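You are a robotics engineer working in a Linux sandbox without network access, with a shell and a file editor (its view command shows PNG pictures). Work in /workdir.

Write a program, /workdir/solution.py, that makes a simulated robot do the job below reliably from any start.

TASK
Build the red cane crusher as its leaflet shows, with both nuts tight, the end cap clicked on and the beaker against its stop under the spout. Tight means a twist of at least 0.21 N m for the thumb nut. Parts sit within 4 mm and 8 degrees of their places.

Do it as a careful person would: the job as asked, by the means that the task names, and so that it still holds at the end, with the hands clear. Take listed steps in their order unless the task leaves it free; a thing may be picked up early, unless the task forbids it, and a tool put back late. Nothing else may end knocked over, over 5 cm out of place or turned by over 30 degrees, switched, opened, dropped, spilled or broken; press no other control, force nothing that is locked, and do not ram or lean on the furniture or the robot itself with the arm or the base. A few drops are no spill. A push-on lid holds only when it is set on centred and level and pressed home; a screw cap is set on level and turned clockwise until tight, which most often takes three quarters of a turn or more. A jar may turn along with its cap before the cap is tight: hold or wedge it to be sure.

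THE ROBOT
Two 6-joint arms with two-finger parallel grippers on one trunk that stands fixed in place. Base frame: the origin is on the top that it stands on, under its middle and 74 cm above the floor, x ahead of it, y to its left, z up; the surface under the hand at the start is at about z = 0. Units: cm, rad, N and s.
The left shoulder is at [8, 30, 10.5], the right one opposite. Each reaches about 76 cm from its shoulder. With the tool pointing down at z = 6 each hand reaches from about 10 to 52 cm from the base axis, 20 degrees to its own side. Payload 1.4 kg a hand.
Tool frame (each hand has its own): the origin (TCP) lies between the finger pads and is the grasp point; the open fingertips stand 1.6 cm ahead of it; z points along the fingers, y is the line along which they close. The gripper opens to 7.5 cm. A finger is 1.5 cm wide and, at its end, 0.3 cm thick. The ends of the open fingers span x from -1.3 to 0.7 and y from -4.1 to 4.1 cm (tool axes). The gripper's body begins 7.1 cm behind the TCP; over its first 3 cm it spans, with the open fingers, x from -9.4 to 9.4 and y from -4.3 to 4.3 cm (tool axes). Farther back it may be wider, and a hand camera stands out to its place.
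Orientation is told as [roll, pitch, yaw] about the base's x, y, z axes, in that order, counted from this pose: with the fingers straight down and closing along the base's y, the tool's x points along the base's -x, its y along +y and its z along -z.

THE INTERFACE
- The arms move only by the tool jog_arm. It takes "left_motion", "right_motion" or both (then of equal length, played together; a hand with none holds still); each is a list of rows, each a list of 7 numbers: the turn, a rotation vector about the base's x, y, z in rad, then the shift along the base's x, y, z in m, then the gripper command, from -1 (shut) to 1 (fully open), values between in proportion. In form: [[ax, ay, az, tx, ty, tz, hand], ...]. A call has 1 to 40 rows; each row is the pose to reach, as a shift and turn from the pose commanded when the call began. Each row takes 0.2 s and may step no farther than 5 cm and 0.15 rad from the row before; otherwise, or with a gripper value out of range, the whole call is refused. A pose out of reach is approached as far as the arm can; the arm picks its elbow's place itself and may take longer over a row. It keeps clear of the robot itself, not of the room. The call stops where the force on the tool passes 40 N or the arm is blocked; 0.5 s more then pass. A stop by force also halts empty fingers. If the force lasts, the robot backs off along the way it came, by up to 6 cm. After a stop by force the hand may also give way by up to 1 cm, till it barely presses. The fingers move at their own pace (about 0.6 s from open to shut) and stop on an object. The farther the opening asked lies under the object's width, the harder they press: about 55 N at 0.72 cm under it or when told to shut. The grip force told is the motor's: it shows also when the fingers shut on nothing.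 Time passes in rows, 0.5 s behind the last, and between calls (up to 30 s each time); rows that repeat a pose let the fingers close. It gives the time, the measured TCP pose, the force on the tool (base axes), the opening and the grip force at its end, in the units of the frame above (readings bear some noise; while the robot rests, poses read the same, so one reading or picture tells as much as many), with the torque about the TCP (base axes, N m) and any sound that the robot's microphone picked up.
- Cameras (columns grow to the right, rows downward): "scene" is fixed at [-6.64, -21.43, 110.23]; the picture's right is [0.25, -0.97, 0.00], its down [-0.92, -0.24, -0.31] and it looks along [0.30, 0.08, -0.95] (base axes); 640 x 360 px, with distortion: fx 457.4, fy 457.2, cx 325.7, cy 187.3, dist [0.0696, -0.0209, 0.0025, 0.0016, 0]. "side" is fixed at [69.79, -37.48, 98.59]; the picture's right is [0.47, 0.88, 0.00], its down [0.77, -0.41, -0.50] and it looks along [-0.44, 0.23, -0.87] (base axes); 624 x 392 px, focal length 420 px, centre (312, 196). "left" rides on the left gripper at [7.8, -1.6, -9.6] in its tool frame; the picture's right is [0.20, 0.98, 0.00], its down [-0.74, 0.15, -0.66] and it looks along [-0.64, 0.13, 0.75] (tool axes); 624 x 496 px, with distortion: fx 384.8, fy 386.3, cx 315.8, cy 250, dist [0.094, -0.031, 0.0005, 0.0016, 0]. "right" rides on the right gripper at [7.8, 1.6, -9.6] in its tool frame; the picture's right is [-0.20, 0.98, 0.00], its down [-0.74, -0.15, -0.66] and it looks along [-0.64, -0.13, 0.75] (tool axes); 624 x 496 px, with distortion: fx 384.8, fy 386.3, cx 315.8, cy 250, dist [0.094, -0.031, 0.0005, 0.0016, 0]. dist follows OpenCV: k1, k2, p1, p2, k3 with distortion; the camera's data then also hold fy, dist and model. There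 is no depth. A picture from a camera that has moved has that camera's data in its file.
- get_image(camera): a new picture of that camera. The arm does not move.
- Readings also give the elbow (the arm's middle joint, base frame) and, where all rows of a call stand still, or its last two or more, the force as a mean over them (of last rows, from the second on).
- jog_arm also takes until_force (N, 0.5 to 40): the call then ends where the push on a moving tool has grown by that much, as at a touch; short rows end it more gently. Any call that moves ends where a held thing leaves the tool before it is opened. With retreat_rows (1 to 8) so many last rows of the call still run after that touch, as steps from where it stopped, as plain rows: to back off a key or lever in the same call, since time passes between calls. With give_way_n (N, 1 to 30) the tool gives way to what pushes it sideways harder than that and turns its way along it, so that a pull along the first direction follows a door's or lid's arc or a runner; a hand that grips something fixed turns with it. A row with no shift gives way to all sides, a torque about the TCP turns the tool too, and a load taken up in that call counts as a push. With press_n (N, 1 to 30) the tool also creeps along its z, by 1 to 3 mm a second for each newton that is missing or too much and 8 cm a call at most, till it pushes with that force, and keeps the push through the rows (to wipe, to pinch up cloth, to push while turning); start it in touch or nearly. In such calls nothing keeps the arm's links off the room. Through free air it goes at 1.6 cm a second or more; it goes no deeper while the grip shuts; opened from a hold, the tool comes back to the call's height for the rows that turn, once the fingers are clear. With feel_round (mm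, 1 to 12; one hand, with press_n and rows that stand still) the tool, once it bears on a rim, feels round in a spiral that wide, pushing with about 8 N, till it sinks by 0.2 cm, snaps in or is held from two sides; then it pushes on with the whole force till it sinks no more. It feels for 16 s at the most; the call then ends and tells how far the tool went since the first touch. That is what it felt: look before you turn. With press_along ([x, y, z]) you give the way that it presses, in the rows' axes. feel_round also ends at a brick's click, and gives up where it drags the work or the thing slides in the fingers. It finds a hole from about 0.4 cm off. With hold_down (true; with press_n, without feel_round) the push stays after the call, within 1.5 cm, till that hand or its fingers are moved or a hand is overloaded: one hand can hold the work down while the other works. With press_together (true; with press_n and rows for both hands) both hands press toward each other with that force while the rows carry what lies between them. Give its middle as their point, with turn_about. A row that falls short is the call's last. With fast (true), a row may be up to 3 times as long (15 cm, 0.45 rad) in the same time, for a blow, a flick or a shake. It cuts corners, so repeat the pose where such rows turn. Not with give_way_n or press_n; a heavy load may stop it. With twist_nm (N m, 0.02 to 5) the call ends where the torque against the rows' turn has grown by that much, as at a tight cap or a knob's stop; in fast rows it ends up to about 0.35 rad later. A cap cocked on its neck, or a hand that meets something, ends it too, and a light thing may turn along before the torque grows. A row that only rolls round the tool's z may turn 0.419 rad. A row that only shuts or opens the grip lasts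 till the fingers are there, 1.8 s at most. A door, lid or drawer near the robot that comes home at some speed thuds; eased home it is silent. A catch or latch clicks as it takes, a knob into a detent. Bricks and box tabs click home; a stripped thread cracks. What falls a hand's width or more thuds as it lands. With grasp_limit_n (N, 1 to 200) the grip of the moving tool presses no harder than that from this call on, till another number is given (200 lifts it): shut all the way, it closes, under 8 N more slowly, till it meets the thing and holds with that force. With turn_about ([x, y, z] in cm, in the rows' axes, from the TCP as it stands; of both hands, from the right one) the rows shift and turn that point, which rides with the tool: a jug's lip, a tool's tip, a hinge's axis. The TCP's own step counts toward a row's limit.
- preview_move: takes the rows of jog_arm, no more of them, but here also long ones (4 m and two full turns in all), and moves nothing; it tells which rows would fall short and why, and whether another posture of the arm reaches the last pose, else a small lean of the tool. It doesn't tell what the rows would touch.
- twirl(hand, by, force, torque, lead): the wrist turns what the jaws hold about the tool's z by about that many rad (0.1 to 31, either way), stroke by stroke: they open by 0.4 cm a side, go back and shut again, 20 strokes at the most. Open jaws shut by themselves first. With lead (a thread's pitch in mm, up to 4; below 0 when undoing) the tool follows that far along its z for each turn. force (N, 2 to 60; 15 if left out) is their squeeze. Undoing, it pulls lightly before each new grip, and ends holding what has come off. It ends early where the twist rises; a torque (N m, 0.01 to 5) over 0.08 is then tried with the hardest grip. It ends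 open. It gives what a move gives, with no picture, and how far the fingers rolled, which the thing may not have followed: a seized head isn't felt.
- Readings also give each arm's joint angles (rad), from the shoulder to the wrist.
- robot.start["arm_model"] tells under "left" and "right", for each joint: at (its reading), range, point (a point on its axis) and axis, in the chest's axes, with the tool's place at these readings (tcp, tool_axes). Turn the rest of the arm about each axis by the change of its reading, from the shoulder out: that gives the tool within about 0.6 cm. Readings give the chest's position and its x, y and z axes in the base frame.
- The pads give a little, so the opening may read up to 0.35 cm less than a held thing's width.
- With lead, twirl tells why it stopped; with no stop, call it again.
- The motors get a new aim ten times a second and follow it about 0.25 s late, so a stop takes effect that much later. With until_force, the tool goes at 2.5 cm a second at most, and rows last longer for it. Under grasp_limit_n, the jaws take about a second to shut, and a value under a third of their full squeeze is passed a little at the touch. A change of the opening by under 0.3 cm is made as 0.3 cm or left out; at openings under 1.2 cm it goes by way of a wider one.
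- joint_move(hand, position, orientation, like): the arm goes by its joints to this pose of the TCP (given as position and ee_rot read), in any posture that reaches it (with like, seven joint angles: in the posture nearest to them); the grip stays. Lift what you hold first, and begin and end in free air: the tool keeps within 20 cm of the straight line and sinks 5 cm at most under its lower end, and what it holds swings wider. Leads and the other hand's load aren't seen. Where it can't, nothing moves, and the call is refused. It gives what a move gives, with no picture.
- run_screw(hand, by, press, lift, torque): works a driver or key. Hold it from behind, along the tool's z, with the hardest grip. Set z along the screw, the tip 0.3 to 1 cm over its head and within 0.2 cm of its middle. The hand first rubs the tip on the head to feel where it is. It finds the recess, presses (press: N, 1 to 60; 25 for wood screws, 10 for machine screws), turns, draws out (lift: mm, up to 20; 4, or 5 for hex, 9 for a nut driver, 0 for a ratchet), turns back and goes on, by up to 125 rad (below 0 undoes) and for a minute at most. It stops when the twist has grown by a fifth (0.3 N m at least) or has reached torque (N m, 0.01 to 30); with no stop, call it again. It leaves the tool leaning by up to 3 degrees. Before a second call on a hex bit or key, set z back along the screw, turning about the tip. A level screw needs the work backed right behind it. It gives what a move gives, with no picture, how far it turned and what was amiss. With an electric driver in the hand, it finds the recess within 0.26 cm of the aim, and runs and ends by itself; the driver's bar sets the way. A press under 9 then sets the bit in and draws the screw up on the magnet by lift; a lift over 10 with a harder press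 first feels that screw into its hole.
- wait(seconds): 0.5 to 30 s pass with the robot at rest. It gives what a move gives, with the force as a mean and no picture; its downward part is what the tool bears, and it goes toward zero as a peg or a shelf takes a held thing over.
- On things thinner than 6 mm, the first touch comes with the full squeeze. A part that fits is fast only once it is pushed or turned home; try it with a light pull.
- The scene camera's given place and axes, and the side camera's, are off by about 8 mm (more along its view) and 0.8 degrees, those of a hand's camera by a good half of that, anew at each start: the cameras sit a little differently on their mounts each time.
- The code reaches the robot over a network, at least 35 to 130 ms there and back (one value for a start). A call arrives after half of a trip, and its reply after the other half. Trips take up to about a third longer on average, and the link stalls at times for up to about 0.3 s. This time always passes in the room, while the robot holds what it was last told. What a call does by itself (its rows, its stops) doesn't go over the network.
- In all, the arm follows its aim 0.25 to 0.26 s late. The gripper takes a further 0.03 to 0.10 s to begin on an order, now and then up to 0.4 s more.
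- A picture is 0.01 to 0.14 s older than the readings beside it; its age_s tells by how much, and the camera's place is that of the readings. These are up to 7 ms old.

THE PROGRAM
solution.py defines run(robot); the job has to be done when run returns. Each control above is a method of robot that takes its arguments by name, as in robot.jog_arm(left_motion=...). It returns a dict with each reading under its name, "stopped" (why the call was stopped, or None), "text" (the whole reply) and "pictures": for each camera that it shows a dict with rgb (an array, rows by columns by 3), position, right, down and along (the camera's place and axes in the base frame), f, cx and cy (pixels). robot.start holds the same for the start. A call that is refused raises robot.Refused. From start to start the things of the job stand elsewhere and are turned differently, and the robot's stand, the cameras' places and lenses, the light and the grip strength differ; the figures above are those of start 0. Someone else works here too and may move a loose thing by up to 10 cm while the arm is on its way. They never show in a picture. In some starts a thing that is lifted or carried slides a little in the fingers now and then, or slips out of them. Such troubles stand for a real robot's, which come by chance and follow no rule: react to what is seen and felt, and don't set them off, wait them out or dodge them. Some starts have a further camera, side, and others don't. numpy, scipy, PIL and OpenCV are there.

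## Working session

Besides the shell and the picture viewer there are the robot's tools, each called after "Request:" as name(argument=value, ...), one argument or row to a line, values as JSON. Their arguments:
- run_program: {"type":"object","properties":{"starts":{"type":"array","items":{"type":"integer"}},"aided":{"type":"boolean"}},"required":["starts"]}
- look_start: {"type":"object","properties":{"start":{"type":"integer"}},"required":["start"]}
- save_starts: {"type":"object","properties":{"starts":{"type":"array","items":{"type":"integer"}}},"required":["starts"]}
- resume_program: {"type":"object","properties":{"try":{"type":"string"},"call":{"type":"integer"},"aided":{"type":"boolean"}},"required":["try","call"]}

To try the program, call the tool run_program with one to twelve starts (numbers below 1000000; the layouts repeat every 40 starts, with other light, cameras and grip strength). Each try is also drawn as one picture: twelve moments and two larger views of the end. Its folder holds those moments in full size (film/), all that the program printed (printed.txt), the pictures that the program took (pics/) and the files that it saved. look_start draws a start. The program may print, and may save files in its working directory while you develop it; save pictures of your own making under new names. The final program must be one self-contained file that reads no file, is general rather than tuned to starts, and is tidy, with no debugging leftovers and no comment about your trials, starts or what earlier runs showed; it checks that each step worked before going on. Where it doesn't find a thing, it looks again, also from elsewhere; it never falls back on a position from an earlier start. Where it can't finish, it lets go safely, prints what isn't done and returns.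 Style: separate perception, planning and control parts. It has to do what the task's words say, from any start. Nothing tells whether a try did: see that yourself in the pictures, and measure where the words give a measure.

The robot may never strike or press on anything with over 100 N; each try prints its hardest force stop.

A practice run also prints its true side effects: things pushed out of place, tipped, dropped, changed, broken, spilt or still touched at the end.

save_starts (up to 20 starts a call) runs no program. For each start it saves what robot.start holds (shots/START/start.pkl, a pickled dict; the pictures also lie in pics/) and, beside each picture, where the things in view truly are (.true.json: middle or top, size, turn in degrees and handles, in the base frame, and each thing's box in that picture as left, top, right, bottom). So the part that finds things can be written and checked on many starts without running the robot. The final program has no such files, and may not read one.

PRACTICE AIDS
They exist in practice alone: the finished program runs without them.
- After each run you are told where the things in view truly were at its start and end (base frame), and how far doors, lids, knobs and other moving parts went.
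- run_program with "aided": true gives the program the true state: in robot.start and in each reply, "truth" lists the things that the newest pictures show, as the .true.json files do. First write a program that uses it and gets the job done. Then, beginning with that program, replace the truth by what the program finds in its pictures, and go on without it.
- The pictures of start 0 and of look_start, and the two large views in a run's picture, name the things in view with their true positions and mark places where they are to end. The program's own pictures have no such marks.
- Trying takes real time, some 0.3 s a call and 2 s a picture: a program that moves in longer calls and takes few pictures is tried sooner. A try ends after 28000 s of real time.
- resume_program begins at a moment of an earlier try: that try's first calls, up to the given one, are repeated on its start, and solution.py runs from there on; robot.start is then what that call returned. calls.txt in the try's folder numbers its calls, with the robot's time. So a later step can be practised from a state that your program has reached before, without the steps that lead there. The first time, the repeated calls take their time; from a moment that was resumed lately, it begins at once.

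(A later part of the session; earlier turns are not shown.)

View /workdir/tmp/a.png

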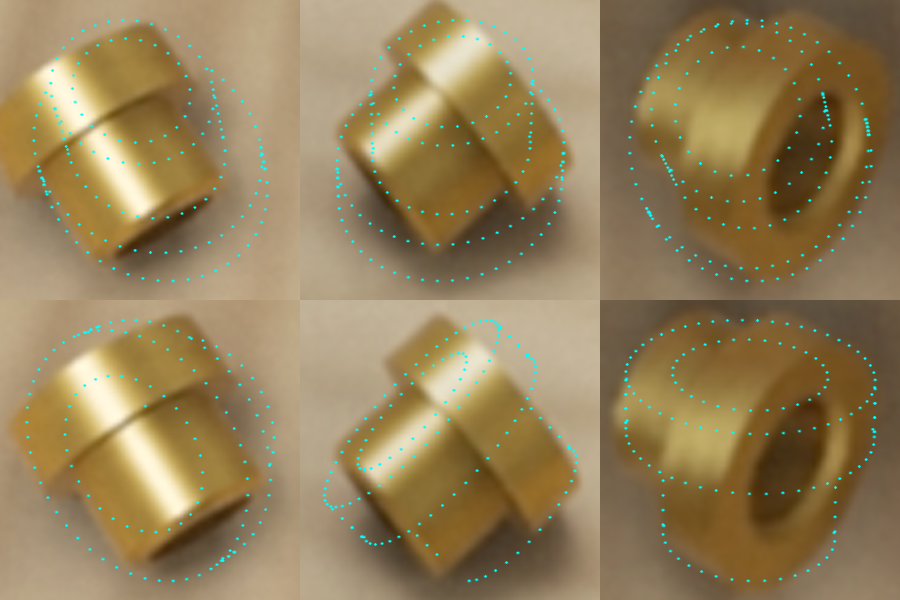

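```bash
cd /workdir && cat >> tmp/q23.py <<'E'
ims=[]
at=T[0][1];ims+=[draw(Outline(p,BUSH.shape,Frame(at,None),scr)) for p in P]
at2=polish(BUSH.shape,at,P,scr,bonus);ims+=[draw(Outline(p,BUSH.shape,Frame(at2,None),scr)) for p in P]
for a in (at,at2):
    m=judge(S,BUSH,a,P,scr,doubt(6*DEG,.4));print(carry(a,BUSH.shape.middle),a[:3,2],m.evidence,m.fit,m.part.middle(),m.part.frame.at[:3,2])
ims+=[draw(Outline(p,BUSH.shape,m.part.frame,scr)) for p in P]
mont(ims,3,'tmp/a.png',.8)
E
python3 tmp/q23.py | tail -2; grep -n "^def refine" -A16 src/d_sight.py | cut -d- -f2-;  grep -n "^def seek" -A26 src/d_sight.py | cut -d- -f2-; grep -n "^def settle" -A36 src/d_sight.py | cut -d- -f2-
```

```text
[27.7   2.33  2.29] [-0.82 -0.47  0.33] 28.847182169199606 0.48819634689749514 [27.69  2.35  2.3 ] [-0.8  -0.5   0.35]
[27.8   2.43  1.89] [-0.64 -0.37  0.67] 37.84066704022918 0.5195336663978264 [27.83  2.42  1.96] [-0.66 -0.41  0.63]
281:def refine(shape, at, pictures, screens, cov, reaches=(3, 2.5, 2)):
    """A shape's frame settled on pictures, with the weight of its edges and their agreement. The cameras give way as
    far as they are in doubt, and are put back."""
    frame = Frame(at, cov)
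    priors = {each: each.at for each in [frame] + [picture.frame for picture in pictures]}
    for part in (reaches[:2], reaches[2:]):
        outlines = [Outline(picture, shape, frame, screens) for picture in pictures]
        settle(outlines, priors, part, keep=False)
    fit, weight = agreement(outlines)
    for picture in pictures:
        picture.frame.at = priors[picture.frame]
    return weight, fit, frame


266:def seek(shape, at, pictures, shifts, screens=(), bonus=None):
    """The shift of a pose at which a shape's edges best meet the pictures': (evidence, shifted pose). `bonus` gives
    further scores for the shifts in a picture."""
    middle, frame, total = carry(at, shape.middle), Frame(at, None), np.zeros(len(shifts))
    for picture in pictures:
        pixels = picture.project(np.r_[[middle], middle + shifts])[0]
        offsets = pixels[1:] - pixels[0]
        step = 1 if np.abs(offsets).max() < 14 else 2
        reach = int(min(np.abs(offsets).max() + 2, BORDER) / step)
        scores, weight = Outline(picture, shape, frame, screens).scores(reach, step)
        scores = (cv2.dilate(scores, None) + scores) / 2 + (bonus(at, picture, reach, step) if bonus else 0)
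        total += sample(scores, (offsets / step + reach)[None])[0] - 0.2 * weight
    return total.max(), shifted(at, shifts[total.argmax()])


def refine(shape, at, pictures, screens, cov, reaches=(3, 2.5, 2)):
    """A shape's frame settled on pictures, with the weight of its edges and their agreement. The cameras give way as
    far as they are in doubt, and are put back."""
    frame = Frame(at, cov)
    priors = {each: each.at for each in [frame] + [picture.frame for picture in pictures]}
    for part in (reaches[:2], reaches[2:]):
        outlines = [Outline(picture, shape, frame, screens) for picture in pictures]
        settle(outlines, priors, part, keep=False)
    fit, weight = agreement(outlines)
    for picture in pictures:
        picture.frame.at = priors[picture.frame]
    return weight, fit, frame
241:def settle(outlines, priors=None, reaches=(3, 2.5, 2, 1.6, 1.6), keep=True):
    """Moves the frames so that the outlines lie on edges. With `keep`, what was learnt goes into their covariances."""
    outlines = [o for o in outlines if len(o.rows) > 3]
    frames = list(dict.fromkeys(f for o in outlines for f in o.frame.chain() + o.picture.frame.chain()))
    frames = [f for f in frames if f.cov is not None]
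    if not frames:
        return
    priors = {f: (priors or {}).get(f, f.at) for f in frames}
    stiffness = block_diag(*[np.linalg.inv(f.cov) for f in frames])
    for reach in reaches:
        rates, weights, misses = edge_terms(outlines, frames, reach)
        back = stiffness @ np.concatenate([step_between(f.at, priors[f]) for f in frames])
        step = np.zeros(len(back))
        for width in (0.6, 0.4, 0.3):
            trusted = rates.T * (weights / (1 + ((misses - rates @ step) / (width * reach)) ** 2) ** 1.5)
            knowledge = stiffness + trusted @ rates
            step = np.linalg.solve(knowledge, back + trusted @ misses)
        for frame, move in zip(frames, step.reshape(-1, 6)):
            frame.at = nudged(frame.at, move)
    if keep:
        cov = np.linalg.inv(knowledge).reshape(len(frames), 6, len(frames), 6)
        for k, frame in enumerate(frames):
            frame.cov = cov[k, :, k]


def seek(shape, at, pictures, shifts, screens=(), bonus=None):
    """The shift of a pose at which a shape's edges best meet the pictures': (evidence, shifted pose). `bonus` gives
    further scores for the shifts in a picture."""
    middle, frame, total = carry(at, shape.middle), Frame(at, None), np.zeros(len(shifts))
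    for picture in pictures:
        pixels = picture.project(np.r_[[middle], middle + shifts])[0]
        offsets = pixels[1:] - pixels[0]
        step = 1 if np.abs(offsets).max() < 14 else 2
        reach = int(min(np.abs(offsets).max() + 2, BORDER) / step)
        scores, weight = Outline(picture, shape, frame, screens).scores(reach, step)
        scores = (cv2.dilate(scores, None) + scores) / 2 + (bonus(at, picture, reach, step) if bonus else 0)
        total += sample(scores, (offsets / step + reach)[None])[0] - 0.2 * weight
```

View /workdir/tmp/a.png

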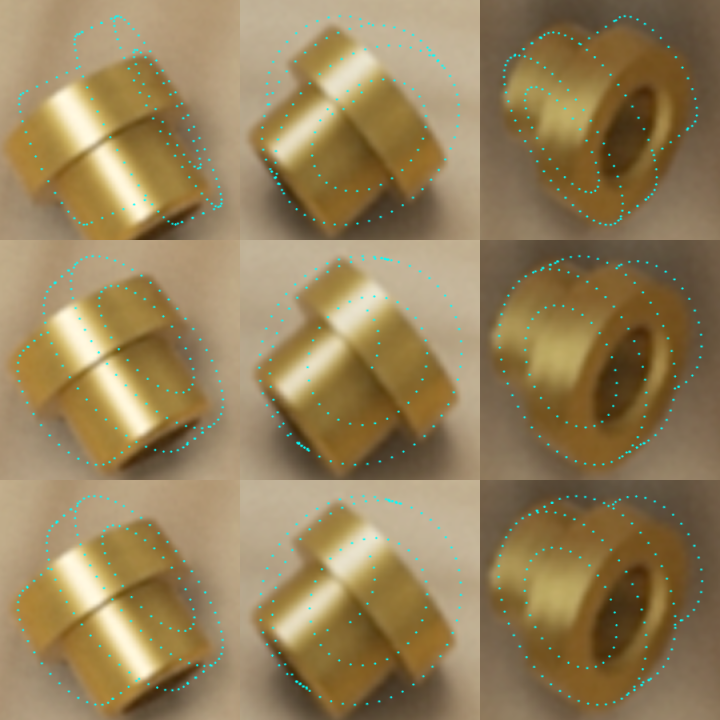

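```bash
cd /workdir && cat > tmp/ed4.py <<'E'
exec(open('dev/sub.py').read())
sub('f_find','''            shifts = lattice(steps, steps, [0] if upright else scene.levels(spot, extent, below))
''','''            rises = (-0.4, -0.2, 0, 0.2, 0.4) if extent < 3.9 else (0,)
            shifts = lattice(steps, steps, [0] if upright else np.add.outer(scene.levels(spot, extent, below), rises).ravel())
''')
E
python3 tmp/ed4.py; time python3 tmp/q23.py | head -8; ls tmp/*.py | wc -l
```

```text
[1.19]
True 8.266808727629666 0.4148757496197024 [27.33  2.3   2.07] [-0.02 -0.02 -1.  ]
False 130.0043458757876 0.9076102845295071 [27.51  2.47  1.73] [ 0.69 -0.64  0.33]
111 71 [27.5   2.43  1.89] [-0.82 -0.47  0.33]
102 71 [27.4   2.43  1.89] [ 0.82 -0.47  0.33]
91 71 [27.5   2.23  1.89] [0.   0.95 0.33]
89 71 [27.5   2.43  1.89] [ 0.47 -0.82  0.33]
89 71 [27.5   2.43  1.89] [0.47 0.82 0.33]
84
real	0m1.867s
user	0m1.835s
sys	0m0.032s
```

```bash
cd /workdir && cat > tmp/ed5.py <<'E'
exec(open('dev/sub.py').read())
sub('f_find','''        if len(chosen) < (3 if upright else 5) and chosen.count((kind, tilt)) < 2:''','''        if len(chosen) < (3 if upright else 7) and chosen.count((kind, tilt)) < (2 if upright else 3):''')
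E
python3 tmp/ed5.py; python3 dev/ctx.py 028_start31 "passed its limit" 7 6 | cut -c1-150; python3 dev/ctx.py 028_start32 "no place to meet" 7 1 | cut -c1-130;  python3 dev/ctx.py 028_start0 "crusher is not where" 7 6 | cut -c1-150; sed -n 283,351p src/h_plan.py | grep -n "def meeting_pose" -A22 | cut -d- -f2-
```

```text
== checkpoint 1062 s16 t=2348 cpu=318
LEG 16 gear right [26.63 -50.09 2.18] 30.0 (0, 0, 1.6) False 1.86
sighted gear [-0.01 -0.03 0.] 0.8
sighted gear [-0.04 -0.05 -0.02] 0.84
at grasp [0.12 -0.22 0.03]
 ! 1068 jog_arm [('stopped', 'stopped in row 1 (right hand): the force on the tool passed its limit at 40 N (the readings are from after the stop); th
closed gear -0.09 51.1
hold 0.82 [-0.08 -0.11 -0.46 0.01 0. -0.05]
hold 0.75 [-0.03 0.18 -0.02 0.02 -0. -0.02]
--
off [-1.37 -2.81 1.32] tilt [7.53 -1.71] yaw 109.43
peck 0.9 1.11 [-1.83 -0.42 1.27] [3.7, -13.5, 24.4] 4.72
hold 0.75 [0.06 -0.17 0.07 0.03 -0. -0.03]
off [-1.8 -0.97 1.87] tilt [10.87 -7.02] yaw 104.93
 ! 1218 jog_arm [('stopped', 'stopped in row 1 (right hand): the force on the tool passed its limit at 41 N (the readings are from after the stop); th
 in fitting: the right arm stopped on its way (stopped in row 1 (right hand): the force on the tool passed its limit at 41 N (the readings are from af
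TROUBLE the right arm cannot reach along its line
hold 0.67 [-0.05 0.56 -0.06 -0.06 -0. -0.08]
--
off [-1.37 -2.81 1.32] tilt [7.53 -1.71] yaw 109.43
peck 0.9 1.11 [-1.83 -0.42 1.27] [3.7, -13.5, 24.4] 4.72
hold 0.75 [0.06 -0.17 0.07 0.03 -0. -0.03]
off [-1.8 -0.97 1.87] tilt [10.87 -7.02] yaw 104.93
 ! 1218 jog_arm [('stopped', 'stopped in row 1 (right hand): the force on the tool passed its limit at 41 N (the readings are from after the stop); th
 in fitting: the right arm stopped on its way (stopped in row 1 (right hand): the force on the tool passed its limit at 41 N (the readings are from af
TROUBLE the right arm cannot reach along its line
hold 0.67 [-0.05 0.56 -0.06 -0.06 -0. -0.08]
hold 0.51 [0.11 -4.64 0.14 -0.31 0. 0.66]
--
LEG 8 top plate left [40.68 -17.99 2.58] 37.5 (-3, 0, 0.4) False 16.32
sighted top plate [-0.08 0.12 -0.1] 1.04
sighted top plate [-0.13 -0.05 0.] 1.04
at grasp [0.21 0.08 0.2]
closed top plate -0.02 57.9
PASS right (6.6, 0, 0.4) -142.5
hold 0.85 [-0.05 -0.08 -0.25 -0.05 -0.01 -0.06]
TROUBLE the hands find no place to meet
--
PASS right (6.6, 0, 0.4) -142.5
hold 0.85 [-0.05 -0.08 -0.25 -0.05 -0.01 -0.06]
TROUBLE the hands find no place to meet
PASS right (6.6, 0, 0.4) -142.5
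hold 1.02 [-0.33 0.03 0.12 -0.06 0.01 0.06]
TROUBLE the hands find no place to meet
--
at grasp [-0.05 0.07 0.06]
closed bush -0.12 50.1
hold 0.77 [0.02 0.48 -0.01 -0.05 0.03 -0.05]
hold 0.73 [-0.15 -0.18 0.09 0. 0.01 0.]
 in fitting: the crusher is not where it was
TROUBLE the crusher is not where it was
hold 0.71 [-0.13 0.09 0.08 0.03 -0. -0.05]
hold 0.7 [-0.02 -0.04 0.01 -0.01 -0.01 -0.]
--
closed bush -0.12 50.1
hold 0.77 [0.02 0.48 -0.01 -0.05 0.03 -0.05]
hold 0.73 [-0.15 -0.18 0.09 0. 0.01 0.]
 in fitting: the crusher is not where it was
TROUBLE the crusher is not where it was
hold 0.71 [-0.13 0.09 0.08 0.03 -0. -0.05]
hold 0.7 [-0.02 -0.04 0.01 -0.01 -0.01 -0.]
--
32:def meeting_pose(spaces, holds, rng):
    """A part's pose in free air in which both hands can take their holds on it, and draw back from them."""
    poses = pose(rng.uniform((18, -28, 10), (42, 28, 38), (60000, 3)), Rotation.random(60000, rng).as_matrix())
    for hand, space in spaces.items():
        poses = poses[space.arm.room(space.arm.joints_for(poses @ holds[hand])) > 0.15]
    efforts, q = np.zeros(len(poses)), {}
    for hand, space in spaces.items():
        q[hand] = space.arm.joints_for(poses @ holds[hand])
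        efforts += 2 * ramp(-space.clearance(q[hand]), -4, -1.5)
        efforts += sum(posture_efforts(space, poses @ holds[hand] @ pose(-back * Z), [0 * Z]) for back in (0, 5)) / 2
    left, right = (spaces[hand].arm for hand in HANDS)
    for k in np.argsort(efforts)[:40]:
        beside = right.balls(q["right"][k], hand_balls("right", FULL_OPENING))
        if efforts[k] < 12 and Space(left, hand_balls("left", FULL_OPENING), [], beside).clearance(q["left"][k]) > 0.7:
            log("meeting", len(poses), efforts[k], poses[k][:3, 3], poses[k][:3, 2])
            return poses[k]
    raise Trouble("the hands find no place to meet")


def side_views(space, lens, worker, points, eye, screens, present, rng):
    """The postures from which an arm's camera best sees points, across the line of sight from another eye."""
    middle = points.mean(0)
    q = np.r_[[present], view_postures(space, middle[None], (14, 42), rng, 150)]
```

```bash
cd /workdir && ./lg.sh 028_start31 19 20 "^XX" 150 | head -40; ./lg.sh 028_start32 8 9 "measure| v0|^hold|sighted|at grasp" 130 | head -30; sed -n 1066,1070p runs/028_start31/calls.txt | cut -c1-200; grep -B3 -A3 "crusher is not" runs/028_start0/log.txt | cut -c1-140 | head -7
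```

```text
LEG 19 beaker right [24.67 13.04 3.6] -45.0 (0, 0, 3.4) False 1.54
sighted beaker [0.01 0.03 0.03] 0.73
sighted beaker [0.16 -0.11 0.02] 0.7
at grasp [0.35 0.75 1.25]
closed beaker -0.27 21.3
hold 0.76 [0.16 0.17 0.21 0.06 0.01 0.04]
side view 0.54 55
hold 0.67 [-0.16 -1.87 -0.19 -0.43 -0.01 0.31]
measure r 0.42/223 l 0.60/1237 held r 0.67/145 held l 0.82/97 bias [0.73 -0.89 -0.49 0.22 -0.14 0.36] [-0.05 -0.04 -0.04 -0.05 -0.01 -0.1]
 v082
off [-1.37 -2.81 1.32] tilt [7.53 -1.71] yaw 109.43
peck 0.9 1.11 [-1.83 -0.42 1.27] [3.7, -13.5, 24.4] 4.72
hold 0.75 [0.06 -0.17 0.07 0.03 -0. -0.03]
measure r 0.35/364 l 0.62/1248 held r 0.73/147 held l 0.84/107 bias [0.53 -1.23 -0.91 0.15 0.02 0.28] [-0.07 0.3 0.1 -0.07 -0.08 0.05]
 v083
off [-1.8 -0.97 1.87] tilt [10.87 -7.02] yaw 104.93
 ! 1218 jog_arm [('stopped', 'stopped in row 1 (right hand): the force on the tool passed its limit at 41 N (the readings are from after the stop); th
 in fitting: the right arm stopped on its way (stopped in row 1 (right hand): the force on the tool passed its limit at 41 N (the readings are from af
TROUBLE the right arm cannot reach along its line
measure l 0.67/1290 l 0.65/1325 bias [-0.06 -0.01 -0.05 -0.06 -0.01 -0.06] [-0.12 -0.05 0.05 -0.13 0.02 -0.11]
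 v084
hold 0.67 [-0.05 0.56 -0.06 -0.06 -0. -0.08]
side view 0.58 46
hold 0.51 [0.11 -4.64 0.14 -0.31 0. 0.66]
measure r 0.49/249 l 0.56/1186 held r 0.65/154 held l 0.61/114 bias [0.88 -0.48 -0.33 0.08 -0.01 -0.01] [0.04 -0. 0.19 0.11 -0.02 -0.03]
 v085
off [0.13 -1.53 0.18] tilt [-1.46 0.76] yaw 103.31
peck 0.9 -0.18 [0.05 0.05 0.28] [3.6, -3.8, 4.4] 4.73
slide -0.25 -0.25 [-0.01 0.02 0.26] [8.8, -12.4, 10.2]
measure l 0.59/1310 r 0.73/453 bias [-0.12 -0.03 0.02 0.03 0.04 -0.01] [-0.11 -0.61 0.11 0.11 0.05 -0.]
 v086
measure l 0.59/1306 r 0.74/454 bias [-0. -0.05 -0.02 -0.01 -0. -0.01] [-0.07 -0.05 -0. -0.01 0.02 0.01]
 v087
VERIFY beaker 0.78 299.01 [-0.01 -0.05 0.09] [-0.07 0.11] 102.26
== checkpoint 1238 end t=2727 cpu=363
LEG 8 top plate left [40.68 -17.99 2.58] 37.5 (-3, 0, 0.4) False 16.32
closed top plate -0.02 57.9
PASS right (6.6, 0, 0.4) -142.5
TROUBLE the hands find no place to meet
PASS right (6.6, 0, 0.4) -142.5
TROUBLE the hands find no place to meet
put [-0.14 -0.08 0.33]
LEG 8 top plate left [42. 11.41 0.45] 15.0 (0, 0, 0.4) False 15.86
closed top plate -0.03 57.8
PASS right (-6.6, 0, 0.4) -165.0
meeting 33 4.16 [34.34 -4.7 34.18] [0.26 0.95 0.17]
closed top plate -0.03 57.3
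PASS left (0, 0, 0.4) 37.5
meeting 138 2.13 [37.64 -9.44 34.16] [0.45 0.88 -0.16]
closed top plate -0.03 58.8
side view 0.65 88
off [-0.04 0.02 8.04] tilt [-0.03 -0.11] yaw 0.01
peck 6.4 5.68 [-0.08 0.03 0.] [-0.2, -2.4, -0.3] 5.97
slide 3.88 3.84 [-0.07 0.01 0.] [0.4, -2.0, 0.4]
slide 3.8 3.74 [-0.06 0.06 0.] [-0.1, -1.2, 0.0]
off [0.08 -0. 3.59] tilt [-0.29 0.09] yaw -0.17
peck 3.3 2.52 [-0.05 -0.11 -0.] [0.8, -2.2, -0.1] 5.97
slide 2.8 2.71 [-0.04 -0.09 -0.] [-0.8, 0.3, 0.2]
off [0.07 0.09 2.72] tilt [-0.25 -0.06] yaw 0.07
peck 2.3 1.61 [-0.04 -0.07 -0.] [-0.1, -0.5, 0.5] 5.97
slide -0.19 -0.04 [-0.04 0. 0.] [-0.6, -1.2, 5.8]
slide -0.25 -0.05 [-0.02 0.01 0.] [-1.3, -0.6, 7.2]
VERIFY top plate 0.91 427.33 [0.03 0.02 -0.] [-0.43 -0.01] 0.01
== checkpoint 454 s09 t=998 cpu=220
real 1792
1066 2357.9 s get_image
1067 2358.9 s jog_arm
1068 2359.8 s jog_arm
1069 2360.9 s jog_arm
1070 2360.9 s get_image
hold 0.73 [-0.15 -0.18  0.09  0.    0.01  0.  ]
measure l 0.62/672 r 0.08/988 held l 0.69/89 held r 0.11/21 bias [-0.02 -0.13 -0.16  0.06  0.01 -0.  ] [-0.39  0.45 -0.13 -0.02 -0.08 -0.2 ]
  v005
  in fitting: the crusher is not where it was
TROUBLE the crusher is not where it was
measure r 0.64/1083 r 0.64/1000 bias [ 0.06  0.02  0.02  0.01  0.03 -0.01] [-0.15  0.2  -0.05  0.    0.04  0.01]
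  v006
```

```bash
cd /workdir && python3 - <<'E'
import pickle
for s in (0,22,31,32):
  m=pickle.load(open(f'/workdir/runs/028_start{s}/meta.pkl','rb'))
  T=m[-1]['truth'];print(s,[(t['name'],t['centre'],t['yaw']) for t in T if t['name'] in('crusher base','crank','hand crank','juice beaker') or 'crank' in t['name']])
m=pickle.load(open(f'/workdir/runs/028_start31/meta.pkl','rb'))
for x in m:
    if x['n']>1195: print(x['n'],x['cam'],[(t['centre'],t['yaw']) for t in x['truth'] if 'crank' in t['name'] or 'beaker' in t['name'] or 'base' in t['name']],x['last']['right_position'],x['last']['right_ft_force'])
E
python3 dev/pics.py 028_start31 1203 1205 1212 1213 1215 1216 -s 0.75 -c 3
```

```text
0 [('crusher base', [24.2, -6.3, 9.3], 106.0), ('juice beaker', [29.6, -4.8, 4.2], 14.0)]
22 [('crusher base', [25.9, 28.5, 9.3], 82.0), ('juice beaker', [31.5, 27.8, 4.2], 121.0)]
31 [('crusher base', [23.0, -6.2, 9.3], 17.0), ('juice beaker', [24.7, -11.5, 4.2], -46.0)]
32 [('crusher base', [23.5, 11.4, 9.3], 172.0), ('juice beaker', [24.4, 17.3, 4.2], -11.0)]
1198 right [([23.0, -6.2, 9.3], 17.0), ([24.4, 13.1, 3.6], 177.0)] [22.86, 12.01, 8.42] [0.2, -3.8, -0.1]
1200 right [([23.0, -6.2, 9.3], 17.0), ([24.4, 13.1, 3.6], 177.0)] [24.14, 12.17, 5.2] [-0.6, -0.1, 1.2]
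1204 right [([23.0, -6.2, 9.3], 17.0), ([24.5, 11.3, 4.5], -179.0)] [24.67, 11.22, 4.76] [0.4, 3.3, -0.9]
1210 right [([23.0, -6.2, 9.3], 17.0), ([24.6, -14.6, 5.3], -39.0)] [25.18, -14.9, 5.94] [11.9, -1.1, 27.2]
1211 left [([23.0, -6.2, 9.3], 17.0), ([24.6, -14.6, 5.3], -39.0)] [25.18, -14.9, 5.94] [11.9, -1.1, 27.2]
1214 right [([23.0, -6.2, 9.3], 17.0), ([23.9, -13.1, 5.9], -43.0)] [24.47, -13.64, 6.39] [3.0, 4.7, 19.0]
1215 left [([23.0, -6.2, 9.3], 17.0), ([23.9, -13.1, 5.9], -43.0)] [24.47, -13.64, 6.39] [3.0, 4.7, 19.0]
1223 left [([23.0, -6.2, 9.3], 17.0), ([16.5, -52.3, 33.6], 125.0)] [16.81, -51.19, 33.54] [0.9, 0.3, 0.7]
1225 left [([23.0, -6.2, 9.3], 17.0), ([16.5, -52.3, 33.5], 125.0)] [16.8, -51.19, 33.53] [-0.6, -0.5, 1.2]
1226 right [([23.0, -6.2, 9.3], 17.0), ([16.5, -52.3, 33.5], 125.0)] [16.8, -51.19, 33.53] [-0.6, -0.5, 1.2]
1230 right [([23.0, -6.2, 9.3], 17.0), ([25.3, -13.0, 4.2], -45.0)] [26.07, -13.66, 5.41] [0.3, -1.9, 7.7]
1231 left [([23.0, -6.2, 9.3], 17.0), ([25.3, -13.0, 4.2], -45.0)] [26.07, -13.66, 5.41] [0.3, -1.9, 7.7]
1237 left [([23.0, -6.2, 9.3], 17.0), ([24.7, -11.5, 4.2], -46.0)] [29.16, -15.14, 7.59] [3.4, -0.6, 0.2]
1238 right [([23.0, -6.2, 9.3], 17.0), ([24.7, -11.5, 4.2], -46.0)] [29.16, -15.14, 7.59] [3.4, -0.6, 0.2]
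```

View /workdir/tmp/a.png

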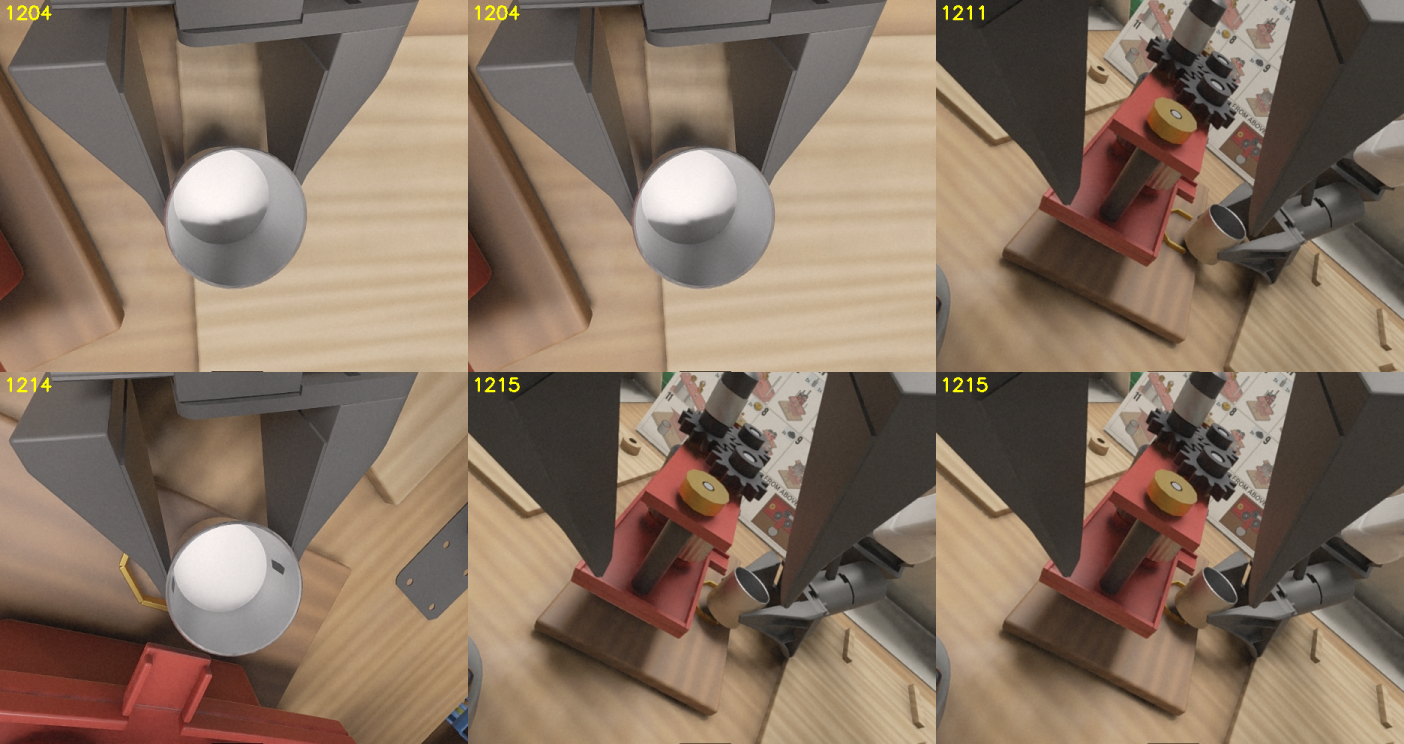

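```bash
cd /workdir && cat > tmp/q24.py <<'E'
exec(open('dev/lib.py').read())
m=pickle.load(open(f'/workdir/runs/028_start31/meta.pkl','rb'))
print(JOINT_LOW,JOINT_HIGH)
for x in m:
    if x['n'] in(1064,1066,1070,1198,1200,1204,1210,1214,1226,1230):
        L=x['last'];print(x['n'],np.array(L['right_joint angles']),NOM['right'].joints_for(pose(L['right_position'],rpy(L['right_ee_rot']))),L['right_elbow'],L['right_moment'])
E
python3 tmp/q24.py; sed -n 1,125p src/b_arm.py
```

```text
[-2.2  -1.3   0.5  -1.52  0.3  -2.04] [2.   2.   3.   1.52 2.84 2.04]
1064 [-0.52 -0.16  0.    2.16  0.89  2.03  0.94] [-0.52 -0.16  2.16  0.89  2.03  0.94] [4.1, -28.92, 36.6] [0.05, 0.01, 0.05]
1066 [-0.58 -0.09  0.    2.23  0.72  2.02  0.88] [-0.58 -0.09  2.23  0.72  2.02  0.87] [5.63, -29.69, 36.8] [0.0, 0.02, 0.0]
1070 [-0.6  -0.1   0.    2.18  0.77  2.    0.85] [-0.6  -0.09  2.18  0.77  2.01  0.86] [5.6, -29.7, 36.79] [-0.05, -0.01, 0.04]
1198 [ 1.53  0.58  0.    1.6   0.84  2.42 -1.75] [ 1.53  0.58  1.6   0.84  2.42 -1.75] [6.6, -13.5, 32.49] [0.05, 0.0, -0.02]
1200 [ 1.5   0.64  0.    1.65  0.71  2.41 -1.79] [ 1.5   0.64  1.65  0.7   2.41 -1.79] [7.22, -12.3, 31.69] [-0.04, -0.04, -0.03]
1204 [ 1.5   0.61  0.    1.75  0.59  2.46 -1.84] [ 1.5   0.61  1.75  0.59  2.46 -1.84] [7.21, -12.8, 32.1] [0.03, 0.01, 0.0]
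1210 [0.17 0.69 0.   1.77 1.56 0.96 0.61] [0.17 0.69 1.77 1.56 0.96 0.61] [24.5, -26.81, 30.89] [-2.39, -2.12, 1.02]
1214 [0.18 0.72 0.   1.81 1.58 0.85 0.59] [0.18 0.72 1.81 1.58 0.85 0.59] [25.11, -26.5, 30.4] [-0.68, -0.95, 0.26]
1226 [-1.09 -0.37  0.    1.36  1.36  1.57 -0.03] [-1.09 -0.37  1.36  1.36  1.57 -0.03] [2.59, -23.4, 35.2] [0.0, 0.01, 0.04]
1230 [0.17 0.58 0.   1.87 1.38 0.88 0.69] [0.17 0.58 1.87 1.38 0.88 0.69] [22.31, -27.3, 32.6] [-0.09, -0.06, 0.01]
# ======================================================================================================================
# The robot's build
# ======================================================================================================================

SIDE = {"left": 1, "right": -1}
OTHER = {"left": "right", "right": "left"}
JOINT_LOW = np.array([-2.2, -1.3, 0.5, -1.52, 0.3, -2.04])
JOINT_HIGH = np.array([2.0, 2.0, 3.0, 1.52, 2.84, 2.04])
LINK_STEPS = np.array([[2, 0, 0], [0, 0, 26.41], [-6, 0, 24.5], [0, 0, 7.4], [0, 0, 0], [4.4, 0, 16.63]])
LINK_MASSES = ((1, (0, 0, 13), 1.5), (2, (-3, 0, 12), 1.0), (3, (0, 0, 3.7), 0.45), (5, (0, 0, 6), 1.15))
TOOL_DOWN = np.diag([-1.0, 1.0, -1.0])
FULL_OPENING = 7.5
FINGER_TIP = 1.62
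FINGER_EDGE = 0.8
# The finger, level by level along the tool's z: z, x of its slanted side, thickness.
FINGER = np.array([[-7.0, -9.3, 2.4], [-5.4, -9.3, 2.3], [-4.8, -7.5, 2.1], [-4.0, -5.8, 1.85], [-3.0, -4.5, 1.5],
                   [-1.0, -2.6, 0.75], [0.0, -1.7, 0.55], [FINGER_TIP, -0.35, 0.22]])
FOOT_PLATES = [block((2.3, 9.7), (20 * side, 40 * side), (-1, 0.4)) for side in (1, -1)]
TRUNK = FOOT_PLATES + [tube(4.2, -1, 8, at=(6, 30)), tube(4.2, -1, 8, at=(6, -30)), tube(5.3, -1, 8.5),
                       rod((1, 0, 7), (-15, 0, 53), 2.2), tube(10, 52, 74, at=(-12, 0)),
                       block((-8, 4.5), (-23, 23), (-1, 12))]


class Arm:
    """An arm's kinematics. Its values tell how it differs from its drawing: the offsets of its joints' readings, the
    joints' sag per N m, and the steps of the camera's mount and of the arm's foot."""
    EXPECTED = np.r_[np.zeros(6), np.array([0, 0.08, 0.1, 0.3, 1.0, 0.5]) * DEG, np.zeros(12)]
    SPREAD = np.r_[np.array([0.3, 1.2, 1.2, 3, 2, 2, 0.01, 0.06, 0.06, 0.2, 0.4, 0.3, 0.6, 0.6, 0.6]) * DEG,
                   [0.4] * 3, np.array([0.4, 1.0, 0.3]) * DEG, 1.5, 0.5, 0.5]

    def __init__(self, hand):
        self.hand, self.side, self.values = hand, SIDE[hand], self.EXPECTED.copy()
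        self.axes = np.array([-self.side * Z, Y, Y, Y, -self.side * X, -self.side * Z])
        self.failed_in = []

    def foot(self):
        return nudged(pose((6.0, 30.0 * self.side, 10.5)), self.values[18:])

    def mount(self):
        """The camera's pose in the tool frame."""
        along = unit([-0.643, 0.1332 * self.side, 0.7543])
        right = unit(np.cross(along, Z))
        return nudged(pose((7.83, -1.62 * self.side, -9.65), np.c_[right, np.cross(along, right), along]),
                      self.values[12:18])

    def frames(self, q):
        """The frames of the six links, each at its joint, and of the tool: shape (..., 7, 4, 4)."""
        turns = rot((np.asarray(q) - [0, 0, 0, 0, np.pi / 2, 0])[..., None] * self.axes)
        foot = self.foot()
        frames, axes, origin = [], foot[:3, :3], foot[:3, 3]
        for j in range(6):
            axes = axes @ turns[..., j, :, :]
            frames.append(pose(origin, axes))
            origin = origin + axes @ LINK_STEPS[j]
        return np.stack(frames + [pose(origin, axes)], -3)

    def tool(self, q):
        return self.frames(q)[..., 6, :, :]

    def jacobian(self, q, point):
        """Turn (rows 0 to 2) and shift (rows 3 to 5) of a point that rides on the tool, for each joint."""
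        frames = self.frames(q)[..., :6, :, :]
        axes = (frames[..., :3, :3] @ self.axes[..., None])[..., 0]
        return np.swapaxes(np.concatenate([axes, np.cross(axes, point[..., None, :] - frames[..., :3, 3])], -1), -1, -2)

    def torques(self, q, load=0.0):
        """The torque (N m) about each joint of the arm's weight and of a load (kg) in its fingers."""
        frames = self.frames(q)
        axes = (frames[..., :6, :3, :3] @ self.axes[..., None])[..., 0]
        torques = np.zeros(np.shape(q))
        for link, middle, mass in LINK_MASSES + ((6, (0, 0, 0), load),):
            arms = carry(frames[..., link, :, :], middle)[..., None, :] - frames[..., :6, :3, 3]
            torques += dot(np.cross(arms, -0.0981 * mass * Z), axes) * (np.arange(6) <= link)
        return torques

    def joints_for(self, t):
        """The joints that give tool poses, elbow up; NaN where out of reach."""
        t = inverse(self.foot()) @ t
        x, z = t[..., :3, 0], t[..., :3, 2]
        wrist = t[..., :3, 3] - LINK_STEPS[5, 0] * x - LINK_STEPS[5, 2] * z
        azimuth = np.arctan2(wrist[..., 1], wrist[..., 0])
        out, across = heading(azimuth), heading(azimuth + np.pi / 2)
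        link = unit(z - dot(z, across)[..., None] * across)
        fourth = wrist - LINK_STEPS[3, 2] * link
        radius, height = dot(fourth, out) - LINK_STEPS[0, 0], fourth[..., 2]
        upper, fore = norm(LINK_STEPS[1:3])
        cosine = (radius ** 2 + height ** 2 - upper ** 2 - fore ** 2) / (2 * upper * fore)
        bend = np.arccos(np.where(np.abs(cosine) < 1, cosine, np.nan))
        q2 = np.arctan2(radius, height) - np.arctan2(fore * np.sin(bend), upper + fore * np.cos(bend))
        q3 = bend + np.arctan2(-LINK_STEPS[2, 0], LINK_STEPS[2, 2])
        q4 = wrap(np.arctan2(dot(link, out), link[..., 2]) - q2 - q3)
        q5 = np.arccos(np.clip(-self.side * dot(z, across), -1, 1))
        unrolled = np.cross(across, link)
        q6 = -self.side * np.arctan2(dot(np.cross(unrolled, x), z), dot(unrolled, x))
        return np.stack([-self.side * azimuth, q2, q3, q4, q5, q6], -1)

    def true_joints(self, read, load=0.0):
        return read + self.values[:6] + self.values[6:12] * self.torques(read, load)

    def read_joints(self, true, load=0.0):
        guess = true - self.values[:6]
        return guess + true - self.true_joints(guess, load)

    def room(self, q):
        """How far true postures are from the joints' ends and from the stretched elbow and wrist."""
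        read = q - self.values[:6]
        return np.nan_to_num(np.minimum(read - JOINT_LOW, JOINT_HIGH - read).min(-1), nan=-1.0)

    def camera(self, read):
        """The camera's pose for read joints, and its step for a change of each of the values."""
        true, foot = self.true_joints(read), self.foot()
        tool = self.tool(true)
        camera = tool @ self.mount()
        rates, by_foot = self.jacobian(true, camera[:3, 3]), np.eye(6)
        by_foot[3:, :3] = -skew(camera[:3, 3] - foot[:3, 3])
        return camera, np.c_[rates, rates * self.torques(read), np.kron(np.eye(2), tool[:3, :3]), by_foot]

    def balls(self, q, riding):
        """Middles and radii of balls that fill the arm, with the balls that ride on the tool first."""
        frames = self.frames(q)
        groups = [(6, riding)] + [(link, LINK_BALLS[link]) for link in (3, 2, 1)]
        return (np.concatenate([carry(frames[..., link, :, :], balls[:, :3]) for link, balls in groups], -2),
                np.concatenate([balls[:, 3] for _, balls in groups]))
```

```bash
cd /workdir && for f in runs/02[4-8]_start*/log.txt; do awk -v f=$f '/^LEG/{h=($0~/ left /)?"L":"R"} /as far as/&&/  !/{s=$0; sub(/.*\(row [0-9]+: /,"",s); side=($0~/left hand/)?"L":"R"; printf "\n%s %s %s:",substr(f,6,11),side,substr(s,16,60); n=0} /commanded pose is now/&&/  !/{if(n<3&&side!=""&&(($0~/left hand/)==(side=="L"))){printf " RESYNC"; n=9}} /^at grasp/{if(side==h&&n<3){sub(/at grasp/,"");gsub(/  */," ");printf "%s",$0;n++}}' $f; done | cut -c1-200; python3 - <<'E'
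import pickle
E
grep -n "1134" -B1 -A1 runs/028_start31/calls.txt
```

```text
026_start2/ L eet the robot's body; short by 0.8 cm and 0.017 rad)")]:
026_start2/ L eet the robot's body; short by 0.8 cm and 0.017 rad)")]:
026_start2/ L eet the robot's body; short by 0.7 cm and 0.035 rad)")]:
026_start2/ L eet the robot's body; short by 0.7 cm and 0.0 rad)")]:
026_start2/ L eet the robot's body; short by 0.4 cm and 0.0 rad)")]:
026_start2/ L eet the robot's body; short by 0.3 cm and 0.0 rad)")]: [ 0.01 -0.06 -0.23] [-0.65 -0.16 -0.27] [ 0.02 -0.02 -0.03]
027_start0/ R eet the other arm; short by 2.3 cm and 0.087 rad)')]:
027_start0/ R eet the robot's body; short by 0.4 cm and 0.052 rad)")]:
027_start12 R eet the other arm; short by 0.5 cm and 0.017 rad)')]: [-0.01 0.09 0.18] [0.05 0.04 0.28] [0.03 0.14 0.16]
027_start12 R eet the other arm; short by 0.5 cm and 0.0 rad)')]: [0.16 0.12 0.35] [0.02 0.09 0.34]
027_start12 R eet the other arm; short by 0.2 cm and 0.07 rad)')]:
027_start12 R eet the other arm; short by 0.3 cm and 0.035 rad)')]:
027_start12 R eet the other arm; short by 0.3 cm and 0.052 rad)')]:
027_start12 R eet the other arm; short by 0.3 cm and 0.052 rad)')]:
027_start12 R eet the other arm; short by 0.4 cm and 0.052 rad)')]:
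027_start12 R eet the other arm; short by 0.4 cm and 0.052 rad)')]:
027_start12 R eet the other arm; short by 0.4 cm and 0.052 rad)')]:
027_start12 R eet the other arm; short by 0.4 cm and 0.052 rad)')]:
027_start12 R eet the other arm; short by 0.5 cm and 0.052 rad)')]:
027_start12 R eet the other arm; short by 0.5 cm and 0.052 rad)')]:
027_start12 R eet the other arm; short by 0.5 cm and 0.052 rad)')]:
027_start12 R eet the other arm; short by 0.6 cm and 0.052 rad)')]: [ 0.06 -0. 0.33] RESYNC
027_start29 L eet the other arm; short by 0.5 cm and 0.0 rad)')]: [ 0.27 -0.19 -0.21]
027_start31 R eet the other arm; short by 0.5 cm and 0.0 rad)')]:
027_start31 R eet the other arm; short by 1.0 cm and 0.0 rad)')]:
027_start31 R eet the other arm; short by 0.5 cm and 0.017 rad)')]: [ 0.06 0.01 -0.45] [ 0.07 -0.76 -0.18] [-0. 0.02 -0.02]
027_start31 L eet the other arm; short by 0.7 cm and 0.0 rad)')]: [ 0.07 -0.05 0.16] RESYNC
027_start31 R eet the robot's body; short by 0.5 cm and 0.087 rad)")]:
027_start31 R eet the robot's body; short by 0.9 cm and 0.0 rad)")]: [-0.03 -0.06 -0.08] [0.3 0.1 0.18]
028_start0/ R eet the robot's body; short by 0.8 cm and 0.017 rad)")]:
028_start0/ R eet the robot's body; short by 0.9 cm and 0.017 rad)")]: [ 0.39 0.16 -0.48] [ 0. 0.1 -0.04] [0.05 0.25 0.05]
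028_start18 R eet the robot's body; short by 0.6 cm and 0.0 rad)")]:
028_start31 R eet the other arm; short by 2.5 cm and 0.087 rad)')]: [ 0.03 0.14 -0.01] RESYNC
028_start31 R eet the other arm; short by 0.4 cm and 0.0 rad)')]:
028_start31 R eet the other arm; short by 0.9 cm and 0.0 rad)')]:
028_start31 R eet the other arm; short by 0.5 cm and 0.0 rad)')]: [ 0.04 -0.25 -0.56] [ 0.04 -0.78 -0.22] [ 0.01 -0.18 0.15]
028_start31 L eet the other arm; short by 0.7 cm and 0.0 rad)')]: [-0.17 0.14 0.09] RESYNC
028_start31 R eet the robot's body; short by 0.9 cm and 0.052 rad)")]: [0.15 0.04 0.03] [0.11 0.15 0.1 ] RESYNC
527-527 1133.0 s jog_arm
528:528 1134.0 s jog_arm
529:529 1134.0 s get_image
530:530 1134.1 s get_image
531-531 1135.9 s jog_arm
--
1133-1133 2489.0 s get_image
1134:1134 2498.8 s jog_arm
1135-1135 2507.9 s jog_arm
```

```bash
cd /workdir && awk '/! 1134/{p=1} /^LEG 19/{c++} p' runs/028_start31/log.txt | grep -v "^hold\|measure\| v0\|^sighted" | sed -e 's/  */ /g' | cut -c1-150 | head -42; sed -n 1190,1204p runs/028_start31/calls.txt | tr '\n' ';'
```

```text
 ! 1134 jog_arm [('right hand out of reach, approached as far as the arm can', "row 20 (row 20: the arm would meet the robot's body; short by 0.9 cm a
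TROUBLE the right arm stopped on its way (right hand out of reach, approached as far as the arm can)
plan end cap 1.0 9.1
LEG 18 end cap right [ 13.5 -39.55 0.98] 142.5 (0, 0, 0.75) True 10.1
at grasp [0.15 0.04 0.03]
closed end cap -0.12 50.3
put [-0.12 -0.15 -0.15]
inspect [ 30. -56.15 1.2 ] 3 3 end cap 123.53 1.09
ok end cap [ 30.35 -56.13 1.21] 124 1.09 91
plan end cap 0.7 2.4
LEG 18 end cap right [ 30.35 -56.13 1.21] 67.5 (0, 0, 0.75) False 3.11
at grasp [0.11 0.15 0.1 ]
closed end cap -0.15 49.8
side view 1.13 64
off [-0.23 -0.13 2.17] tilt [-0.46 0.46] yaw 150.12
peck 0.78 0.18 [ 0.04 -0.05 0. ] [1.2, 1.4, 1.6] 2.25
slide -0.25 0.12 [ 0.06 0.12 -0. ] [0.2, 0.4, 2.9]
press 6 -0.19 [ 0.05 -0.02 0. ] [-0.2, -0.6, 8.7] []
press 9 -0.63 [-0.11 -0.3 0. ] [0.6, 1.6, 10.3] []
press 12 -0.77 [-0.08 -0.32 0. ] [-0.3, 0.5, 14.4] []
press 15 -1.04 [-0.19 -0.45 0. ] [2.1, 1.8, 15.9] []
press 18 -1.23 [-0.25 -0.49 0. ] [0.8, 1.2, 18.3] []
press 21 -1.35 [-0.14 -0.61 0. ] [1.5, 1.8, 26.2] []
press 24 -0.12 [ 0.08 0.16 -0. ] [-1.9, -2.2, 3.3] ['snap']
VERIFY end cap 0.8 111.51 [0.16 0.03 0.03] [0.49 0.5 ] 150.42
VERIFY crank 0.75 356.99 [ 0.06 0.05 -0.02] [ 3.5 -1.1] 1.86
== checkpoint 1195 s19 t=2628 cpu=351
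real 4763
plan beaker 0.9 0.6
LEG 19 beaker right [24.67 13.04 3.6 ] -45.0 (0, 0, 3.4) False 1.54
at grasp [0.35 0.75 1.25]
closed beaker -0.27 21.3
side view 0.54 55
off [-1.37 -2.81 1.32] tilt [ 7.53 -1.71] yaw 109.43
peck 0.9 1.11 [-1.83 -0.42 1.27] [3.7, -13.5, 24.4] 4.72
off [-1.8 -0.97 1.87] tilt [10.87 -7.02] yaw 104.93
TROUBLE the right arm cannot reach along its line
side view 0.58 46
off [ 0.13 -1.53 0.18] tilt [-1.46 0.76] yaw 103.31
peck 0.9 -0.18 [0.05 0.05 0.28] [3.6, -3.8, 4.4] 4.73
slide -0.25 -0.25 [-0.01 0.02 0.26] [8.8, -12.4, 10.2]
VERIFY beaker 0.78 299.01 [-0.01 -0.05 0.09] [-0.07 0.11] 102.26
1190 2610.8 s get_image;1191 2618.5 s jog_arm;1192 2622.7 s jog_arm;1193 2622.7 s get_image;1194 2627.5 s jog_arm;1195 2627.6 s get_image;1196 2638.0 s jog_arm;1197 2640.5 s jog_arm;1198 2640.6 s get_image;1199 2642.0 s jog_arm;1200 2642.0 s get_image;1201 2643.0 s jog_arm;1202 2644.6 s jog_arm;1203 2645.6 s jog_arm;1204 2645.6 s get_image;
```

```bash
cd /workdir && grep -B2 -A2 "^press.*snap" runs/028_start31/log.txt | cut -c1-260; for f in runs/02[6-8]_start*/log.txt; do echo -n "${f:5:11}: "; grep -B1 "^press.*\(snap\|click\)" $f | sed -e 's/  */ /g' | grep press | tr '\n' ' ' | cut -c1-170; awk '/^LEG 19/{p=1} p&&/^at grasp/{print; exit}' $f; echo; done | grep -v ": $" | grep .
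```

```text
press 21 -1.35 [-0.14 -0.61  0.  ] [1.5, 1.8, 26.2] []
  ! 1185 jog_arm [('stopped', 'stopped in row 3 (right hand): the arm was blocked; the commanded pose is now the measured one'), ('heard', 'snap')]
press 24 -0.12 [ 0.08  0.16 -0.  ] [-1.9, -2.2, 3.3] ['snap']
measure l 0.64/1604 r 0.70/961 bias [-0.43 -0.08 -0.13 -0.04  0.09 -0.1 ] [ 0.06 -0.03  0.15 -0.   -0.02 -0.1 ]
  v079
027_start12: press 18 -0.46 [-0.3 0.03 0. ] [1.1, -0.1, 22.2] ['snap'] 
at grasp [0.07 0.04 0.04]
027_start20: press 9 0.12 [ 0.01 -0.23 -0. ] [-0.4, 0.3, 14.9] ['snap'] 
at grasp [-0.06 -0.11 -0.11]
027_start28: press 24 0.07 [0.35 0.19 0. ] [-1.0, -1.4, 3.2] ['snap'] 
at grasp [ 0.05 -0.17  0.13]
027_start29: press 15 -1.02 [-0.54 -0.04 -0. ] [0.0, 1.6, 17.1] ['snap'] 
at grasp [-0.01 -0.    0.15]
027_start31: press 24 0.09 [-0.04 -0.36 0. ] [-1.6, 4.7, 3.4] ['snap'] 
at grasp [0.3  0.1  0.18]
028_start0/: press 24 -0.7 [ 0.2 -0.91 -0. ] [2.9, 1.4, 25.7] ['snap'] 
at grasp [-0.01  0.01  0.08]
028_start22: press 15 -1.17 [ 0.08 -0.25 -0. ] [1.6, 2.4, 17.6] ['snap'] 
at grasp [0.04 0.01 0.07]
028_start31: press 24 -0.12 [ 0.08 0.16 -0. ] [-1.9, -2.2, 3.3] ['snap'] 
at grasp [0.35 0.75 1.25]
028_start32: press 21 0.02 [-0.01 0.37 0. ] [-0.5, -1.7, 3.4] ['snap'] 
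at grasp [-0.15 -0.13 -0.12]
```

```bash
cd /workdir && cat > tmp/ed6.py <<'E'
exec(open('dev/sub.py').read())
sub('i_drive','''        stopped = self.play(hand, postures + [way[-1]], opening)
        if stopped:
''','''        stopped = self.play(hand, postures + [way[-1]], opening) or self.true_up(hand)
        if stopped:
''')
sub('i_drive','''    def line(self, hand, goal''','''    def true_up(self, hand):
        """If an arm in free air rests well off its aim, the robot has moved that aim; this sets it right again."""
        miss = step_between(self.tool(hand), self.arms[hand].tool(self.wish[hand]))
        if norm(miss[3:]) > 0.45: log("miss", hand, miss * [57, 57, 57, 1, 1, 1], self.readings[f"{hand}_ft_force"])
        if max(norm(miss[3:]), 15 * norm(miss[:3])) < 0.7 or norm(self.readings[f"{hand}_ft_force"]) > 12:
            return None
        self.aim[hand] = self.aim[hand] + self.joints(hand) - self.wish[hand]
        return self.play(hand, [self.wish[hand]] * 2)

    def line(self, hand, goal''')
sub('h_plan','''    poses = pose(rng.uniform((18, -28, 10), (42, 28, 38), (60000, 3)), Rotation.random(60000, rng).as_matrix())
    for hand, space in spaces.items():
        poses = poses[space.arm.room(space.arm.joints_for(poses @ holds[hand])) > 0.15]
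''','''    def rooms(poses):
        return np.min([space.arm.room(space.arm.joints_for(poses @ holds[hand])) for hand, space in spaces.items()], 0)

    poses = pose(rng.uniform((18, -28, 10), (42, 28, 38), (60000, 3)), Rotation.random(60000, rng).as_matrix())
    for _ in range(2):
        poses = poses[np.argsort(-rooms(poses))[:400]]
        poses = np.r_[poses, nudged(poses.repeat(8, 0), rng.normal(0, [0.12] * 3 + [2] * 3, (3200, 6)))]
    poses = rng.permutation(poses[rooms(poses) > 0.15])[:800]
''')
E
python3 tmp/ed6.py; grep -n "^def nudged" -A6 src/a_geom.py; nproc; free -g | head -2
cat > tmp/q25.py <<'E'
exec(open('/workdir/dev/fake.py').read().replace("__name__=='__main__'","False"))
for run in ('028_start32',):
    W=Fake(None);S,values=ck_scene(run+'/ck_*_s08');W.scene=S;W.unseen=[];W.floor=0.
    for h in HANDS: W.arms[h].values=values[h]
    t=time.time()
    try: W.persist(SEATS[8],4)
    except Trouble as e: print('FAIL',e)
    print(run,time.time()-t,*[l for l in LOGS if l.startswith(('LEG','TROU','plan','PASS','meet'))],sep='\n  ')
E
python3 tmp/q25.py
```

```text
115:def nudged(t, step):
116-    """A pose turned about its own origin by step[:3] and shifted by step[3:]."""
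117-    return pose(t[..., :3, 3] + step[..., 3:], rot(step[..., :3]) @ t[..., :3, :3])
118-
119-
120-def step_between(a, b):
121-    return np.concatenate([rotvec(b[..., :3, :3] @ np.swapaxes(a[..., :3, :3], -1, -2)),
2
               total        used        free      shared  buff/cache   available
Mem:               3           0           3           0           0           3
028_start32
  10.0430326461792
  LEG 8 top plate left [ 40.68 -17.99   2.58] 37.5 (-3, 0, 0.4) False None 16.32
  PASS right (6.6, 0, 0.4) -142.5
  meeting 335 4.06 [18.89 -2.57 36.69] [-0.5   0.84 -0.2 ]
  PASS left (0, 0, 0.4) 37.5
  meeting 800 1.95 [ 35.79 -11.15  33.34] [0.11 0.99 0.01]
```

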